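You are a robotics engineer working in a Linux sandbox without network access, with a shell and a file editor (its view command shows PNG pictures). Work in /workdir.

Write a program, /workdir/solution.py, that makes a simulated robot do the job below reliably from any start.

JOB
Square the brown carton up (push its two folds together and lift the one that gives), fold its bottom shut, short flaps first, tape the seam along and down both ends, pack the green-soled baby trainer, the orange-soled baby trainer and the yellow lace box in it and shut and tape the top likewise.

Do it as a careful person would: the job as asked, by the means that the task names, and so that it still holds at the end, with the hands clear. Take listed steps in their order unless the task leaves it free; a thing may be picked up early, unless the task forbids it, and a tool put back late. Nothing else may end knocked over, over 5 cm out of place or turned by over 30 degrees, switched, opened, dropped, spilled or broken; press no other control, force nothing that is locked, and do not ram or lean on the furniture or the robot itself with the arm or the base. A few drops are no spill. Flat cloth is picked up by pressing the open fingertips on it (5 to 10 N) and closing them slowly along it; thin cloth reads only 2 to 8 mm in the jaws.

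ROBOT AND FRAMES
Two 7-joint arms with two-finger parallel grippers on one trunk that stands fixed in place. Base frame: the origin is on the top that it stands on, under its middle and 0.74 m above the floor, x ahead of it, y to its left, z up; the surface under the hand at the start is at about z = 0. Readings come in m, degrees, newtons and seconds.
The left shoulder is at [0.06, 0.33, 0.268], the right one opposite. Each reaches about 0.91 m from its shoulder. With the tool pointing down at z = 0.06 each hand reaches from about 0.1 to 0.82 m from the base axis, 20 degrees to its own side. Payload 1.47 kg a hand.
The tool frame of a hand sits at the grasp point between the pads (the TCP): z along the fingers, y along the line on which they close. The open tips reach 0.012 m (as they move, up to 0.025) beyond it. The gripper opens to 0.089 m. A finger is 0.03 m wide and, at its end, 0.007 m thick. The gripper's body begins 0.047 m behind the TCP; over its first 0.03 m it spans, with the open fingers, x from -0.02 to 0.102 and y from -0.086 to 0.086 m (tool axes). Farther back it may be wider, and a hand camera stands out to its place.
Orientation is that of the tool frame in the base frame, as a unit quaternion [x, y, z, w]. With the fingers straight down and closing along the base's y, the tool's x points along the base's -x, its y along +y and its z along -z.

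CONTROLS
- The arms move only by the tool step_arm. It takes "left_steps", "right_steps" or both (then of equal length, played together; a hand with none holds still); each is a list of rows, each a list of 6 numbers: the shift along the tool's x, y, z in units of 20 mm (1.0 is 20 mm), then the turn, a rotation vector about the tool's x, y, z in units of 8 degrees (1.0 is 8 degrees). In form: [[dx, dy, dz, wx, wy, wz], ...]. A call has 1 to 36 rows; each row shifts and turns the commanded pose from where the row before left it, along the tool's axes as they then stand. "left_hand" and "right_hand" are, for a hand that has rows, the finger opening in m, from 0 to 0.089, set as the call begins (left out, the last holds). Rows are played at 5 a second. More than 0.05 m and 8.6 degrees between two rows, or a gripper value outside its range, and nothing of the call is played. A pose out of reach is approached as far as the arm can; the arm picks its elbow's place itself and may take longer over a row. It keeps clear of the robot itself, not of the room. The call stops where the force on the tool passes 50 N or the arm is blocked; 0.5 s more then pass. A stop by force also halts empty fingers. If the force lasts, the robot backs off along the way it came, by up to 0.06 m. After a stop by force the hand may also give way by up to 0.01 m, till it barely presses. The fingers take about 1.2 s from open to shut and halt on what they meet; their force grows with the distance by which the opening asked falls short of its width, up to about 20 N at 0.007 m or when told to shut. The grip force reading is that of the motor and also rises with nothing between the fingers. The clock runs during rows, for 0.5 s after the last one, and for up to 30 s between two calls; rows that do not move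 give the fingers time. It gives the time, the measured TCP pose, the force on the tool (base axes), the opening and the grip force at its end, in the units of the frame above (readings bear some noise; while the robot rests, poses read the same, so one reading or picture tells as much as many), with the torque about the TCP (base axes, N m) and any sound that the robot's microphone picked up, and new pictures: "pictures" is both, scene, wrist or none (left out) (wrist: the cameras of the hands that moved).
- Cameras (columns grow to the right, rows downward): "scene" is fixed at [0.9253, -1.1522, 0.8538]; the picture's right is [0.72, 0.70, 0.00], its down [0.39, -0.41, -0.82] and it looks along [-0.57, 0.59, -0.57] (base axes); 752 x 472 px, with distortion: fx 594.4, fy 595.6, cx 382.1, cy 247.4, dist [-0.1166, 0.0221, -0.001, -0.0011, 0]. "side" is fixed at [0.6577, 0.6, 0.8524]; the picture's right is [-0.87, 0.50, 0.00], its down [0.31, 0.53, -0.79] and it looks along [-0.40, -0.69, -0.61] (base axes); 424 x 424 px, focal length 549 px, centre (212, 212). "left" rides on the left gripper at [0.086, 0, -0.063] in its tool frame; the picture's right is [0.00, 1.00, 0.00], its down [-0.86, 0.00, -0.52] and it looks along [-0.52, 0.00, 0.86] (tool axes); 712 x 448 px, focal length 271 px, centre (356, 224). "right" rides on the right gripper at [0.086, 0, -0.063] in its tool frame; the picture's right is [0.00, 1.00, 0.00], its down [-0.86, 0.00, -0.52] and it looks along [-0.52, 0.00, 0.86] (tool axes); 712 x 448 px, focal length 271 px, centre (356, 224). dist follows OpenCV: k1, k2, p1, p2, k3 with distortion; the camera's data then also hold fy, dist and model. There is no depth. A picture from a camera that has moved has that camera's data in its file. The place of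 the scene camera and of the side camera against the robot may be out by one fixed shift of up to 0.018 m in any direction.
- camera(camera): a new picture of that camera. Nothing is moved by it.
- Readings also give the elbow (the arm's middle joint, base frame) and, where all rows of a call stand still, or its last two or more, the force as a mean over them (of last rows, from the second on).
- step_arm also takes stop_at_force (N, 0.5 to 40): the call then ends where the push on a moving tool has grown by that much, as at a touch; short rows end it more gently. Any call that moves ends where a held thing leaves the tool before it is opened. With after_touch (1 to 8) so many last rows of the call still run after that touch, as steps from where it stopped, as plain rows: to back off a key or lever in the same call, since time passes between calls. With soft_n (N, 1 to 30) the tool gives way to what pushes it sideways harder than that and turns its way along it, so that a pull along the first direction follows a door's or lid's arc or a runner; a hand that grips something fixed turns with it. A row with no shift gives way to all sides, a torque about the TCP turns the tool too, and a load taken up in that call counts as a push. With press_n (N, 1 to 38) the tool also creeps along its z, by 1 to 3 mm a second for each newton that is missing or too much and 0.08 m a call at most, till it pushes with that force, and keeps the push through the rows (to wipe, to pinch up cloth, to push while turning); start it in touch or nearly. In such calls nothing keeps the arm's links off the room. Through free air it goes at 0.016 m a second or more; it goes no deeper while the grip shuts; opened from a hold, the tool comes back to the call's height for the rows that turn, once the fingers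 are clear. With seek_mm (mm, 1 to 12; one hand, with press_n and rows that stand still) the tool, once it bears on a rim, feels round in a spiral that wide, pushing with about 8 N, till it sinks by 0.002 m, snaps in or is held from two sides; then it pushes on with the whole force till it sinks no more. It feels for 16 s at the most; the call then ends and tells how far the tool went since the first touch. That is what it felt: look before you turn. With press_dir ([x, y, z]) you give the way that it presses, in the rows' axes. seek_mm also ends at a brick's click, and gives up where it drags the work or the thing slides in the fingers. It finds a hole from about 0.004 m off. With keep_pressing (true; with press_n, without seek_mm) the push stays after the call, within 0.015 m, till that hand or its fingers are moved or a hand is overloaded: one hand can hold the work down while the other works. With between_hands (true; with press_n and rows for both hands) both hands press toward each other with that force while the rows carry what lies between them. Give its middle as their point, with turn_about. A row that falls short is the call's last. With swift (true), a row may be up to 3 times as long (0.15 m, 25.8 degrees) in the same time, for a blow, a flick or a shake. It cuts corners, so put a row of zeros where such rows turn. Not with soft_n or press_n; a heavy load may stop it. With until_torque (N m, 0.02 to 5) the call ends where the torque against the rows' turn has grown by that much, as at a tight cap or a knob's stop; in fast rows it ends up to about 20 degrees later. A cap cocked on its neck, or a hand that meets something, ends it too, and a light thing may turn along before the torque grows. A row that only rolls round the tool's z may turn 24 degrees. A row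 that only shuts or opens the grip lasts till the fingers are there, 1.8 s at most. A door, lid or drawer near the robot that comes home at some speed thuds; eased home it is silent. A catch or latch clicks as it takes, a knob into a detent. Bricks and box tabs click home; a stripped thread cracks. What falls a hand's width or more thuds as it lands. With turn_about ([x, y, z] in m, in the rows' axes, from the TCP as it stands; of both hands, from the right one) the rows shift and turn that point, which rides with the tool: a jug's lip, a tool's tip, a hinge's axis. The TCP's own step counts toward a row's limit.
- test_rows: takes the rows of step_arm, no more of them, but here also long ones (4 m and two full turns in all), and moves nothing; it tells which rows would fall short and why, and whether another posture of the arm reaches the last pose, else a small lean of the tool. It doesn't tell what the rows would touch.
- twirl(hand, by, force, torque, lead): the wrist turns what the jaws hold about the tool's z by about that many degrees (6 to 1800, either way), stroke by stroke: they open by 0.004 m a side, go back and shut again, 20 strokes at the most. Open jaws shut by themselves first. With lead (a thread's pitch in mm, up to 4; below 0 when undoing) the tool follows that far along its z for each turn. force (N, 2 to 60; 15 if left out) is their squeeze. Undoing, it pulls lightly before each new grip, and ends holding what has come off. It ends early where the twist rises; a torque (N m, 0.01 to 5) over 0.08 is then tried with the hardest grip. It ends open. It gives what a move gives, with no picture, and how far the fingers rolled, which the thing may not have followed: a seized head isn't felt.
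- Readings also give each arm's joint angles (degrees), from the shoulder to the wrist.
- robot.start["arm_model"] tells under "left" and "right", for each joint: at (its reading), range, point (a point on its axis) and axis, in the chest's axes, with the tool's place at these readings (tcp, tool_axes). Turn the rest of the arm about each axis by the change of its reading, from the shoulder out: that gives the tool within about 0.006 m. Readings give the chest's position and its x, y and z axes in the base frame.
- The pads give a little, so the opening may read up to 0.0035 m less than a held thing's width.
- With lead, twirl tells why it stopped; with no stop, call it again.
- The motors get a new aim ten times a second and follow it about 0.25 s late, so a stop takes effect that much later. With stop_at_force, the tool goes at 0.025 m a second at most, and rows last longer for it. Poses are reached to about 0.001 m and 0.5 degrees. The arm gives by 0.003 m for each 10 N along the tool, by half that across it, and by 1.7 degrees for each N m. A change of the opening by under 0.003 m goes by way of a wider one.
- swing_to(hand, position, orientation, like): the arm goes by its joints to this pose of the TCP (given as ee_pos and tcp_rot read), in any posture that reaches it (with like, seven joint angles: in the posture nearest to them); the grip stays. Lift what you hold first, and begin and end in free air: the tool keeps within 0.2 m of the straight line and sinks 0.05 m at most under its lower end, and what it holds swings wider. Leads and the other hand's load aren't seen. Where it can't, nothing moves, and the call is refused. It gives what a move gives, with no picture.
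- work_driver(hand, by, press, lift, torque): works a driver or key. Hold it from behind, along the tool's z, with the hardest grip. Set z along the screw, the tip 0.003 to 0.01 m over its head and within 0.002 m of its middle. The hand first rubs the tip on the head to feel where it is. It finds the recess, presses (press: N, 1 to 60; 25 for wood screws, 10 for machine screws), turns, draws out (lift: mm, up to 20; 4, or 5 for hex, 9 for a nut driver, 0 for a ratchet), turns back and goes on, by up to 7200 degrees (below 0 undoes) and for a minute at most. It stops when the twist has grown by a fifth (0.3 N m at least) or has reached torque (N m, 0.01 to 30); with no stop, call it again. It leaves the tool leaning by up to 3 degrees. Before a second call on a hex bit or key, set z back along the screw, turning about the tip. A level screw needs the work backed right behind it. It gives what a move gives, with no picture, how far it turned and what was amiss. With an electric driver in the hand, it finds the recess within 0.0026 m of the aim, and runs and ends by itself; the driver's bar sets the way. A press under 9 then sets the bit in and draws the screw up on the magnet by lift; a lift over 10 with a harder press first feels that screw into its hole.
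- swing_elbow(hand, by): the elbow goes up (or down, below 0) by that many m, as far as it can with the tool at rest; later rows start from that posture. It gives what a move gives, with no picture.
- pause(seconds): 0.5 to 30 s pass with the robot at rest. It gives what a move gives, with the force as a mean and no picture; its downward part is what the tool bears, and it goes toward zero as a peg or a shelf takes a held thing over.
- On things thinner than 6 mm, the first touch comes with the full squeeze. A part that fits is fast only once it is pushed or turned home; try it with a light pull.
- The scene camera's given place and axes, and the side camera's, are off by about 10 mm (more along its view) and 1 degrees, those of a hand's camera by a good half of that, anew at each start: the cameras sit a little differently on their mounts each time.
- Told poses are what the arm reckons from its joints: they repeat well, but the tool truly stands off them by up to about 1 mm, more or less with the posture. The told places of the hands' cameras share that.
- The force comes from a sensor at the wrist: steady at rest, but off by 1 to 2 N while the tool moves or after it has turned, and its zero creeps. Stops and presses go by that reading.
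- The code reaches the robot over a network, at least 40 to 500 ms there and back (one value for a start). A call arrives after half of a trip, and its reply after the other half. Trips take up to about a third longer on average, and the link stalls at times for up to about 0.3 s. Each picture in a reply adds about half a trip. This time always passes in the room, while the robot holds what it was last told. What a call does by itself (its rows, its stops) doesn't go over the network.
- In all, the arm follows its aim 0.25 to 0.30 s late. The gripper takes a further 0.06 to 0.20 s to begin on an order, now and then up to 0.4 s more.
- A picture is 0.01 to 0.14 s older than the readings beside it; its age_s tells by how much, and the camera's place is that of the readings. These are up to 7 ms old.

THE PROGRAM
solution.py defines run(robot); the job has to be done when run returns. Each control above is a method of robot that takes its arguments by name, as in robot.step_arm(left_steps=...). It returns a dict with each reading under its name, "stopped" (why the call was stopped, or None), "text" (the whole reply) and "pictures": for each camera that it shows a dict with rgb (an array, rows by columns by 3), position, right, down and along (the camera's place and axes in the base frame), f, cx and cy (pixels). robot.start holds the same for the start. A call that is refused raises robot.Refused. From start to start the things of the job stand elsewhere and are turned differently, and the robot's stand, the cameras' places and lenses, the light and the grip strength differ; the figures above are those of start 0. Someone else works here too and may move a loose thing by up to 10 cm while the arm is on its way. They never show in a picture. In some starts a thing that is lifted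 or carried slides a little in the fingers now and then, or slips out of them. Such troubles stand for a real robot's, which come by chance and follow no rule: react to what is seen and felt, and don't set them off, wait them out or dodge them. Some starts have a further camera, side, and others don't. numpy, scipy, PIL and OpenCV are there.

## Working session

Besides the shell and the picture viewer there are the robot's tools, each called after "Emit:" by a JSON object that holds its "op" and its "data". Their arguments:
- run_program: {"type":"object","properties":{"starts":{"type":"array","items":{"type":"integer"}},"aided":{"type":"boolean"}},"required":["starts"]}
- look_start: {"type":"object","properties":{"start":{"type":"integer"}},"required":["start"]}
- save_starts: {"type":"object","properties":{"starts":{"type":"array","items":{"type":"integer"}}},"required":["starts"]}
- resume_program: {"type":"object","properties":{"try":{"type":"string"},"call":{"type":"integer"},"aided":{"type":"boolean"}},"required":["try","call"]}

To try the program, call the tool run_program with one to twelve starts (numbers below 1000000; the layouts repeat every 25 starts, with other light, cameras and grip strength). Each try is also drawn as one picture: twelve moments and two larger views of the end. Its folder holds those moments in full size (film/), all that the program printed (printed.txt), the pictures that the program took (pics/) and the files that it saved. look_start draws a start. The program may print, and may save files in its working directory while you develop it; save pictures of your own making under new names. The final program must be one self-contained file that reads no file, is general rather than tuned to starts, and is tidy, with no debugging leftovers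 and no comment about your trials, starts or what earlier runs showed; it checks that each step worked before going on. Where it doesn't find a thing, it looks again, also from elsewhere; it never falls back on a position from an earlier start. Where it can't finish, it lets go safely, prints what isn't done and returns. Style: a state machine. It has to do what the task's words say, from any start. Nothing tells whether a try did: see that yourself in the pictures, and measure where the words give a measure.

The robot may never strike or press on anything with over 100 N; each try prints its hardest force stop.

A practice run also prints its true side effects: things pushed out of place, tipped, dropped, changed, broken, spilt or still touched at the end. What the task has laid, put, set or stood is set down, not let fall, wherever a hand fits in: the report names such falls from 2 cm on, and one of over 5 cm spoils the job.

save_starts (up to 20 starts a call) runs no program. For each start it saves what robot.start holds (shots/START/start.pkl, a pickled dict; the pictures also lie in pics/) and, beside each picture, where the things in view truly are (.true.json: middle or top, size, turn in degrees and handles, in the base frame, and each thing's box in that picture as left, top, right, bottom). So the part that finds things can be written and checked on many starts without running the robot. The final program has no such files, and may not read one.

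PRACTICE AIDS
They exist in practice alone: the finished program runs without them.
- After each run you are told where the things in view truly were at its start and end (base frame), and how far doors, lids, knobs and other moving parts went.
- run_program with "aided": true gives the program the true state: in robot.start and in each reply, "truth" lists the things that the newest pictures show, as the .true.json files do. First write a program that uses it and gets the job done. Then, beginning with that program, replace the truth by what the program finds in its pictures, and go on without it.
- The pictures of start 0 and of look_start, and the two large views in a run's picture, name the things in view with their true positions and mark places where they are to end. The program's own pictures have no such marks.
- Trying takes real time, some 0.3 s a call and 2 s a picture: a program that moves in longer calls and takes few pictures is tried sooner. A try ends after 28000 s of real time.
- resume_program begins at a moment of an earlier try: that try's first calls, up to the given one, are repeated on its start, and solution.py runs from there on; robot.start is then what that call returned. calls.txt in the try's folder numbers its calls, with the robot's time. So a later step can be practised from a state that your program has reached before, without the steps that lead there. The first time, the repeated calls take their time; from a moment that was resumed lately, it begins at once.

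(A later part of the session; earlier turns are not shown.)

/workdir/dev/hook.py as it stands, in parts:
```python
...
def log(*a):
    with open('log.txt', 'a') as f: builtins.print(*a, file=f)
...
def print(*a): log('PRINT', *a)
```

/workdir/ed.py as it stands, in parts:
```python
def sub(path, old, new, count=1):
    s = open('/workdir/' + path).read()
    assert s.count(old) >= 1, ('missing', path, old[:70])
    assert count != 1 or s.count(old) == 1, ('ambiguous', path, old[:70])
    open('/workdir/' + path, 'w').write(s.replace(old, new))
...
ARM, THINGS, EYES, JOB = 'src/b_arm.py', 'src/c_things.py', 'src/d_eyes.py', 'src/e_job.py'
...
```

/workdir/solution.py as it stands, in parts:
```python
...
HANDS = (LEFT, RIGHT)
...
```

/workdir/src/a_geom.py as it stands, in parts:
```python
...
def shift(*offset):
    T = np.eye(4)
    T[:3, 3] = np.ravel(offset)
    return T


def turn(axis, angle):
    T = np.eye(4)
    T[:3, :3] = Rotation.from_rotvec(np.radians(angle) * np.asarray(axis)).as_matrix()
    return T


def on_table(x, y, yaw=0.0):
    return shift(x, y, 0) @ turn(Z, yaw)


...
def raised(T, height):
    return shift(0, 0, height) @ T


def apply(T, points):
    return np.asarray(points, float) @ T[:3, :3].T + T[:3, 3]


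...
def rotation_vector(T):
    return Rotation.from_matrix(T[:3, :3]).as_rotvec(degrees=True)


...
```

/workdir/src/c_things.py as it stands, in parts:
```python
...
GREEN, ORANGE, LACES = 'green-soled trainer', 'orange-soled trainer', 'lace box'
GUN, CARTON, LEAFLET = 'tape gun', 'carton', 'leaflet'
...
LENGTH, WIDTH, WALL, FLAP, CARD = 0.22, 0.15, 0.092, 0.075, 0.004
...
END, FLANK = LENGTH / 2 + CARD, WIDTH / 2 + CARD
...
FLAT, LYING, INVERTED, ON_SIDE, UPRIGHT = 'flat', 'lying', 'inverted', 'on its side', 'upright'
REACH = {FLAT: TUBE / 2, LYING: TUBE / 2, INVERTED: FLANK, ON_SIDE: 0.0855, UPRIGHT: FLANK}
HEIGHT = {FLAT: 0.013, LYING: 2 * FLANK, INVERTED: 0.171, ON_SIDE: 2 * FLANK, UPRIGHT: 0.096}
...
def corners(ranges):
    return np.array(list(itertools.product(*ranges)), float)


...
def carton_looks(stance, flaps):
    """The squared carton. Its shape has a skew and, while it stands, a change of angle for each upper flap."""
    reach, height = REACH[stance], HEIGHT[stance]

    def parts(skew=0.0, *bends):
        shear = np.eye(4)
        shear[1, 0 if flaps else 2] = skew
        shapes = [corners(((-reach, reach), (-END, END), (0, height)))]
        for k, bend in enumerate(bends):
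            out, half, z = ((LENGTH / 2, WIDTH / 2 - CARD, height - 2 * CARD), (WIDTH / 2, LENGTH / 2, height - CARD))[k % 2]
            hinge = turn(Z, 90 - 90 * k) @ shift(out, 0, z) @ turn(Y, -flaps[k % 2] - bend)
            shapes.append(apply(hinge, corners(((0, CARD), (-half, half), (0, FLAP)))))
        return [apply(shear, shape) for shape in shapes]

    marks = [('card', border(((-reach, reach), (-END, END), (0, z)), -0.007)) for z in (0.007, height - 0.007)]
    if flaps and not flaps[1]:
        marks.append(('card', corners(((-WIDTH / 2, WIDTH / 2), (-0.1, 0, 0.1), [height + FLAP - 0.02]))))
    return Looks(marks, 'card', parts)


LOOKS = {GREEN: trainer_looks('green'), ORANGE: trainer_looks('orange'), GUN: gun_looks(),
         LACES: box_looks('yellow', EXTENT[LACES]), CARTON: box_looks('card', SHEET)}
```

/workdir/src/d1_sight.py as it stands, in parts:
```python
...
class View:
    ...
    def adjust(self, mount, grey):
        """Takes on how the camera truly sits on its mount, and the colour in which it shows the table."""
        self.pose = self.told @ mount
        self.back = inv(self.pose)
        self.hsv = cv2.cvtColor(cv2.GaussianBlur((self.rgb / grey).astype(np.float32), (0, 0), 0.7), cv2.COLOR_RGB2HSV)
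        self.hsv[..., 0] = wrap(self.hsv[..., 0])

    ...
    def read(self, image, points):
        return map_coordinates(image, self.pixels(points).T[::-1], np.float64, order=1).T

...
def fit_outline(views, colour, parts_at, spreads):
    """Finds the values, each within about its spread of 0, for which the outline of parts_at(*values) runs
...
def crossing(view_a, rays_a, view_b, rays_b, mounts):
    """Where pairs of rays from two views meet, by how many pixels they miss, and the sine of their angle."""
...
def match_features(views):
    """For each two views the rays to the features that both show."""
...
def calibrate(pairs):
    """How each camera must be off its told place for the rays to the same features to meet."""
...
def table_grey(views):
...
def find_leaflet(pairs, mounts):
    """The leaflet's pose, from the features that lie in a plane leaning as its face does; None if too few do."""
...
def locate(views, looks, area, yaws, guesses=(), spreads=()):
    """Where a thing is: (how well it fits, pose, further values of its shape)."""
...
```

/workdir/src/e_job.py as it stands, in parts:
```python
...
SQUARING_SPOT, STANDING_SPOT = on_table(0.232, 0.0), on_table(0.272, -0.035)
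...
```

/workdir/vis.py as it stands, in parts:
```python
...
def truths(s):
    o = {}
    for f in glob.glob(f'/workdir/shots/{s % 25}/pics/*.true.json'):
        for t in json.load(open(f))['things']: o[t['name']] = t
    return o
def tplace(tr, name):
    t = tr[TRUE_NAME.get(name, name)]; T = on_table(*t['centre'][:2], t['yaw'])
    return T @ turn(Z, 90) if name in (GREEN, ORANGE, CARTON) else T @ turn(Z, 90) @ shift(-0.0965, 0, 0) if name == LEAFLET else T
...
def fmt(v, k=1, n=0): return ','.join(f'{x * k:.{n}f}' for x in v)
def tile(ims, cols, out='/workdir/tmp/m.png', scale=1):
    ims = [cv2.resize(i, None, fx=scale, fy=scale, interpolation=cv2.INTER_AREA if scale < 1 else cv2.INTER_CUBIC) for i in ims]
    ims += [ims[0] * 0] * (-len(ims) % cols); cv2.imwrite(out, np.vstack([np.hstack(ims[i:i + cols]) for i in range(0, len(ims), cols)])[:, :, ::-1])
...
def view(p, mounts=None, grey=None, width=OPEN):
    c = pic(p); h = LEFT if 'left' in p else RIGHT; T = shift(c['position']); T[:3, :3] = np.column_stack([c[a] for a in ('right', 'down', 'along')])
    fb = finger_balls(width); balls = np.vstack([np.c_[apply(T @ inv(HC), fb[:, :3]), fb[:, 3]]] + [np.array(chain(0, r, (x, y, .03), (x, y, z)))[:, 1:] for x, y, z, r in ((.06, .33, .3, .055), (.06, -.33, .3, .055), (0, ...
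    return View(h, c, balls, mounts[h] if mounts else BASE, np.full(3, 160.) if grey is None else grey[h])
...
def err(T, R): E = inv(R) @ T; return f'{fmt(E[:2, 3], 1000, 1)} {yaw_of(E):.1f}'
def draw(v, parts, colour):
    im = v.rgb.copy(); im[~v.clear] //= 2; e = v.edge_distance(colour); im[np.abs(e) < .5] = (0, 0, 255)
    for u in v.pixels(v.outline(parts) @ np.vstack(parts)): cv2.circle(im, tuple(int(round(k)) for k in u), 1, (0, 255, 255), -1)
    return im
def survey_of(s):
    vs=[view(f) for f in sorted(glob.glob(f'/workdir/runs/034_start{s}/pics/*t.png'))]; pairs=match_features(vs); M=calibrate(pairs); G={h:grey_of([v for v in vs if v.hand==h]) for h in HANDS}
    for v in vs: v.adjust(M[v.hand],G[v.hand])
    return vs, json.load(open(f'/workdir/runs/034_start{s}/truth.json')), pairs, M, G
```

```bash
cd /workdir && cat >> vis.py <<'EOF'
def calib(run):
    fs=[f for f in sorted(glob.glob(f'/workdir/runs/{run}/pics/*t.png'))][:10]; vs=[view(f) for f in fs]; pairs=match_features(vs); M=calibrate(pairs); G={h:table_grey([v for v in vs if v.hand==h]) for h in HANDS}
    for v in vs: v.adjust(M[v.hand],G[v.hand])
    return vs,pairs,M,G
EOF
cat > tmp/v2.py <<'EOF'
exec(open('vis.py').read())
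vs,tr,pairs,M,G=survey_of(0); print(tr.get('leaflet'))
vs,pairs,M,G=calib('039_start9'); print(err(find_leaflet(pairs,M),tplace(truths(9),LEAFLET))); ims=[]
for run in ('043','045','047','052','055'):
  d=glob.glob(f'runs/{run}*')[0]; fs=sorted(glob.glob(d+'/pics/*.png')); trip=[fs[i+1:i+3] for i in range(len(fs)-2) if 'scene' in fs[i] and 'left' in fs[i+1] and 'right' in fs[i+2]]
  ls=[l.strip() for l in open(d+'/log.txt') if l.startswith('    carton')]
  for (a,b),l in zip(trip,ls):
    m=re.match(r'carton (.*?) (-?\d+),(-?\d+) (\S+) (.*) C',l); st=m[1]; R=on_table(int(m[2])/1e3,int(m[3])/1e3,float(m[4])); A=dict(x.split('=') for x in m[5].split()); e='b' if st==INVERTED else 't'
    if st==FLAT: continue
    fl=None if st in(LYING,ON_SIDE) else (0 if f'l{e}f' not in A else 54 if int(A[f'l{e}f'])<70 else 87, 47*(f'f{e}f' in A))
    V=[view(a,M,G,.02),view(b,M,G,.02)]; L=carton_looks(st,fl); t=time.time()
    q,T,v=locate(V,L,((.12,.42),(-.2,.12)),np.arange(-30,31,6),[STANDING_SPOT],[.05]+[8]*4*bool(fl))
    print(run,st,fl,f'q{q:.2f}',err(T,R),'|',fmt(v[:1],57.3),fmt(v[1:]),{k:x for k,x in A.items() if k[1]in(e,'w')},f'{time.time()-t:.1f}')
    if (st,fl) not in [k for k,_ in ims]: ims.append(((st,fl),draw(V[len(ims)%2],[apply(T,p) for p in L.parts(*v)],'card')[60:340,200:520]))
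tile([i for _,i in ims],4)
EOF
python3 - < tmp/v2.py
```

```text
None
5.7,-4.4 0.5
043 lying None q0.62 0.2,3.8 -0.1 | -4  {'lw': '85'} 0.1
043 inverted (0, 0) q0.59 5.3,2.8 -1.3 | -1 0,3,0,-2 {'lw': '88'} 0.4
043 inverted (87, 0) q0.65 4.3,3.5 -1.3 | -0 -0,3,0,-1 {'lbf': '87', 'lw': '88', 'rbf': '85'} 0.3
043 inverted (87, 47) q0.56 -1.8,-2.3 -0.3 | 0 0,0,0,0 {'bbf': '45', 'fbf': '45', 'lbf': '88', 'lw': '88', 'rbf': '88'} 0.3
045 lying None q0.63 0.2,3.8 -0.2 | -4  {'lw': '85'} 0.1
045 inverted (0, 0) q0.65 4.8,1.7 -0.0 | -1 0,4,0,-1 {'lw': '87'} 0.4
045 inverted (87, 0) q0.60 4.2,2.6 -0.5 | -1 -0,4,0,-1 {'lbf': '87', 'lw': '88', 'rbf': '86'} 0.3
045 inverted (87, 47) q0.56 3.0,1.2 -0.1 | 1 0,0,0,0 {'bbf': '45', 'fbf': '45', 'lbf': '88', 'lw': '88', 'rbf': '88'} 0.3
047 inverted (87, 47) q0.59 2.5,1.7 -0.2 | 1 0,0,0,0 {'bbf': '90', 'fbf': '90', 'lbf': '90', 'lw': '87', 'rbf': '90'} 0.4
047 on its side None q0.51 0.5,0.8 -0.2 | -1  {'lw': '87'} 0.1
052 upright (0, 0) q0.69 4.2,2.6 -0.4 | 4 0,5,0,-2 {'lw': '87'} 0.3
052 upright (0, 0) q0.67 4.4,2.2 -0.2 | 4 0,5,1,-2 {'lw': '87'} 0.4
052 upright (0, 0) q0.67 4.7,2.4 -0.2 | 4 0,5,2,-2 {'lw': '87'} 0.3
052 upright (0, 0) q0.71 4.1,3.2 -0.1 | 4 0,2,0,-1 {'lw': '87'} 0.3
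052 upright (54, 0) q0.67 4.0,3.0 -0.1 | 4 0,2,0,-2 {'ltf': '54', 'lw': '87', 'rtf': '53'} 0.3
055 upright (54, 0) q0.66 3.8,1.3 -0.4 | 2 -0,2,0,-2 {'ltf': '54', 'lw': '87', 'rtf': '53'} 0.3
055 upright (87, 47) q0.82 0.2,0.2 0.7 | -1 0,0,0,0 {'btf': '44', 'ftf': '53', 'ltf': '89', 'lw': '87', 'rtf': '89'} 0.3
```

View /workdir/tmp/m.png

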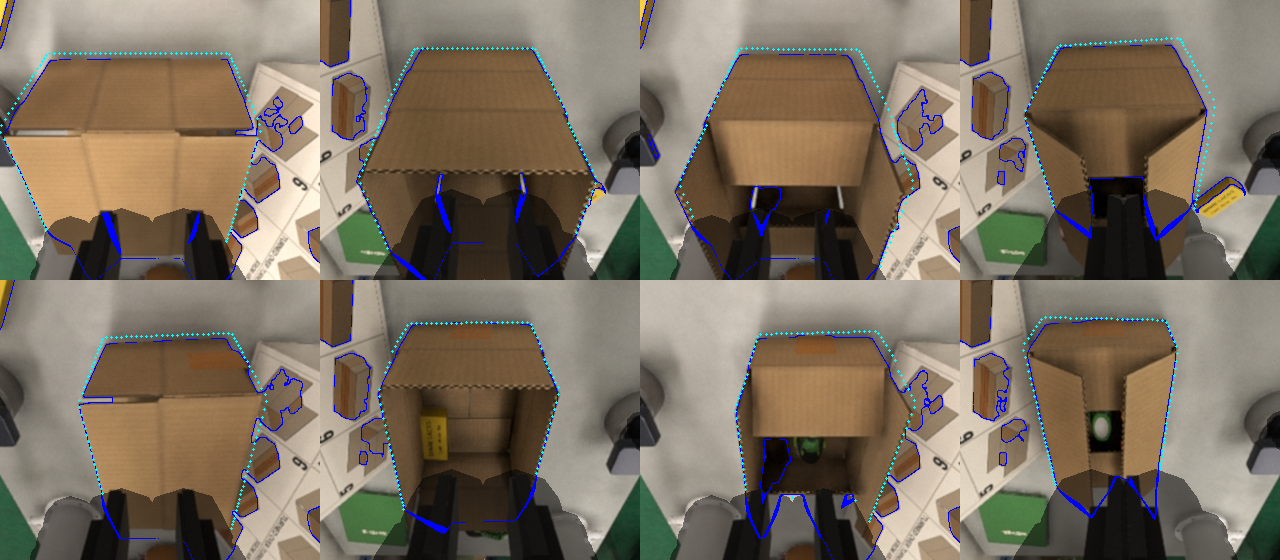

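```bash
cd /workdir && cat > tmp/v3.py <<'EOF'
exec(open('vis.py').read())
for run in ('034_start15','034_start11','034_start0','035_start1','038_start9','039_start9'):
  vs,pairs,M,G=calib(run); o=[]
  for n in (CARTON,LACES,GUN):
    L=LOOKS[n]; q,T,_=locate(vs,L,((-.1,.55),(-.8,.45)),np.arange(0,360,6))
    for h in HANDS:
      d,q=fit_outline([v for v in vs if v.hand==h],L.colour,lambda x,y,a,z:[apply(raised(T@on_table(x,y,a),z),p) for p in L.parts()],np.array([.02,.02,10,.02])); o.append(d[3])
  def mm(v): return {h:M[h]@shift(u[:3]*.001)@turn(u[3:],1) for h,u in zip(HANDS,v.reshape(2,6))}
  f=lambda v: np.concatenate([crossing(*p,mm(v))[1] for p in pairs]); r=f(np.zeros(12)); ok=abs(r)<1; J=np.array([(f(e*.01)-r)/.01 for e in np.eye(12)]).T[ok]
  print(run,ok.sum(),'dz',fmt(o,1000,1),'sd',fmt(np.sqrt(np.diag(inv(J.T@J)))*r[ok].std(),1,2),*[f'| {fmt(M[h][:3,3],1000,1)} {fmt(rotation_vector(M[h]),1,2)}' for h in HANDS])
EOF
python3 - < tmp/v3.py
```

```text
034_start15 692 dz -3.6,0.2,1.7,2.2,1.6,1.7 sd 0.13,0.19,0.20,0.02,0.02,0.01,0.13,0.18,0.21,0.02,0.01,0.01 | 6.3,1.5,0.9 0.09,0.21,-0.15 | -0.1,-6.3,-5.7 0.55,0.52,0.20
034_start11 1026 dz -6.8,-8.0,0.5,-0.7,-1.6,-2.4 sd 0.11,0.16,0.20,0.02,0.01,0.01,0.10,0.13,0.17,0.01,0.01,0.01 | -3.4,-6.4,-11.5 -0.19,0.21,0.36 | 4.1,3.0,2.7 0.21,-0.34,-0.08
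034_start0 215 dz -6.6,-3.2,-6.9,0.4,-1.4,2.2 sd 0.17,0.24,0.55,0.02,0.02,0.02,0.19,0.26,0.55,0.02,0.02,0.03 | -4.2,-1.9,3.6 0.38,-0.43,-0.25 | -2.0,-1.1,1.7 0.06,-0.36,0.69
035_start1 638 dz -1.5,-3.3,2.2,1.1,-2.1,1.9 sd 0.13,0.19,0.22,0.02,0.02,0.01,0.15,0.17,0.21,0.02,0.02,0.02 | -2.3,-1.8,4.3 0.04,-0.36,-0.39 | -1.1,-1.7,5.0 0.18,0.48,-0.18
038_start9 1195 dz -5.0,-6.5,0.8,-0.7,-1.4,0.3 sd 0.08,0.10,0.16,0.01,0.01,0.01,0.08,0.10,0.15,0.01,0.01,0.01 | 2.5,-4.3,-3.4 -0.36,-0.42,0.25 | -2.3,4.6,-0.6 -0.05,-0.53,0.00
039_start9 1264 dz -5.4,-6.8,0.1,-0.7,-2.1,-0.4 sd 0.08,0.14,0.16,0.01,0.01,0.01,0.07,0.09,0.15,0.01,0.01,0.01 | 2.2,-4.8,-3.2 -0.40,-0.39,0.29 | -2.1,3.7,-0.0 -0.16,-0.54,0.03
```

```bash
cd /workdir && python3 - <<'EOF'
from ed import *
sub(THINGS,"        shapes = [corners(((-reach, reach), (-END, END), (0, height)))]\n","        shapes = [np.vstack([corners(inside + CARD * np.outer(axis, (-1, 1))) for axis in (X, Y, Z)])]\n")
sub(THINGS,"    reach, height = REACH[stance], HEIGHT[stance]\n","    reach, height = REACH[stance], HEIGHT[stance]\n    inside = np.add(((-reach, reach), (-END, END), (0, height)), (CARD, -CARD))\n")
EOF
python3 - < tmp/v2.py | cut -c1-75
```

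```text
None
5.7,-4.4 0.5
043 lying None q0.76 0.5,2.2 0.4 | -5  {'lw': '85'} 0.2
043 inverted (0, 0) q0.71 2.7,1.2 -0.4 | -1 0,2,0,1 {'lw': '88'} 0.5
043 inverted (87, 0) q0.72 1.8,1.2 -0.0 | -1 0,2,0,1 {'lbf': '87', 'lw': '8
043 inverted (87, 47) q0.82 0.8,-0.0 1.1 | -1 0,0,0,0 {'bbf': '45', 'fbf': 
045 lying None q0.79 -0.6,0.3 -1.4 | -4  {'lw': '85'} 0.1
045 inverted (0, 0) q0.77 3.1,0.3 0.1 | -2 -0,3,0,1 {'lw': '87'} 0.4
045 inverted (87, 0) q0.75 2.5,1.0 -0.0 | -1 0,3,0,1 {'lbf': '87', 'lw': '8
045 inverted (87, 47) q0.84 0.6,0.6 1.0 | -2 0,0,0,0 {'bbf': '45', 'fbf': '
047 inverted (87, 47) q0.78 -0.2,0.5 1.2 | -2 0,0,0,0 {'bbf': '90', 'fbf': 
047 on its side None q0.71 -0.6,-4.4 0.4 | 4  {'lw': '87'} 0.2
052 upright (0, 0) q0.77 2.0,2.0 -0.5 | 3 0,3,0,0 {'lw': '87'} 0.3
052 upright (0, 0) q0.77 2.5,1.9 -0.4 | 4 0,3,0,-0 {'lw': '87'} 0.3
052 upright (0, 0) q0.76 2.7,1.8 -0.3 | 4 0,3,0,-0 {'lw': '87'} 0.3
052 upright (0, 0) q0.78 0.8,0.8 -0.1 | 1 0,-1,0,1 {'lw': '87'} 0.4
052 upright (54, 0) q0.75 2.1,1.8 -0.1 | 4 -0,0,0,-0 {'ltf': '54', 'lw': '8
055 upright (54, 0) q0.76 1.9,2.3 -0.4 | 4 0,0,0,-0 {'ltf': '54', 'lw': '87
055 upright (87, 47) q0.83 0.9,0.2 -1.2 | 2 0,0,0,0 {'btf': '44', 'ftf': '5
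```

View /workdir/tmp/m.png

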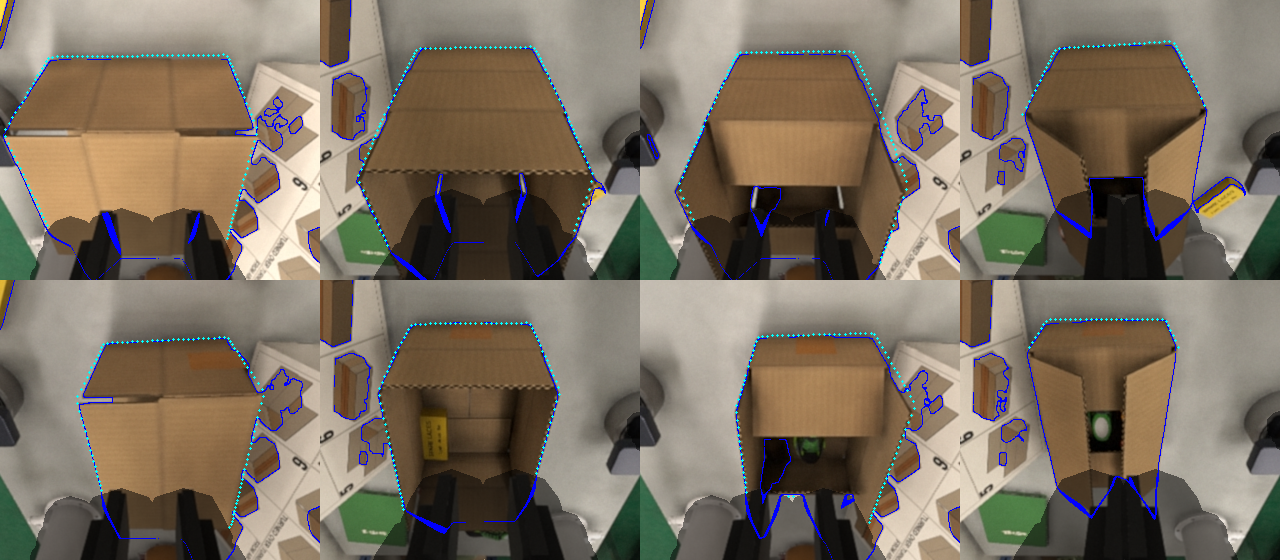

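```bash
cd /workdir && ls && wc -l src/*.py dev/*.py
```

```text
__pycache__
dev
ed.py
fake.py
last
lay.py
lg
mk
mont.py
off.py
par
pics
res
runs
shots
solution.py
src
start0
tmp
vis.py
vt.py
zoom.py
   118 src/a_geom.py
   401 src/b_arm.py
   111 src/c_things.py
   210 src/d1_sight.py
   545 src/e_job.py
    50 dev/cheat.py
    18 dev/e1.py
    18 dev/e10.py
     5 dev/e11.py
    16 dev/e12.py
    15 dev/e13.py
    20 dev/e14.py
    15 dev/e15.py
    12 dev/e16.py
    15 dev/e17.py
     4 dev/e18.py
    14 dev/e2.py
    25 dev/e3.py
    24 dev/e4.py
    24 dev/e5.py
    19 dev/e6.py
    17 dev/e7.py
    18 dev/e8.py
    16 dev/e9.py
    74 dev/hook.py
     1 dev/mem.py
    15 dev/s1.py
     1 dev/t.py
   408 dev/xlib.py
  2229 total
```

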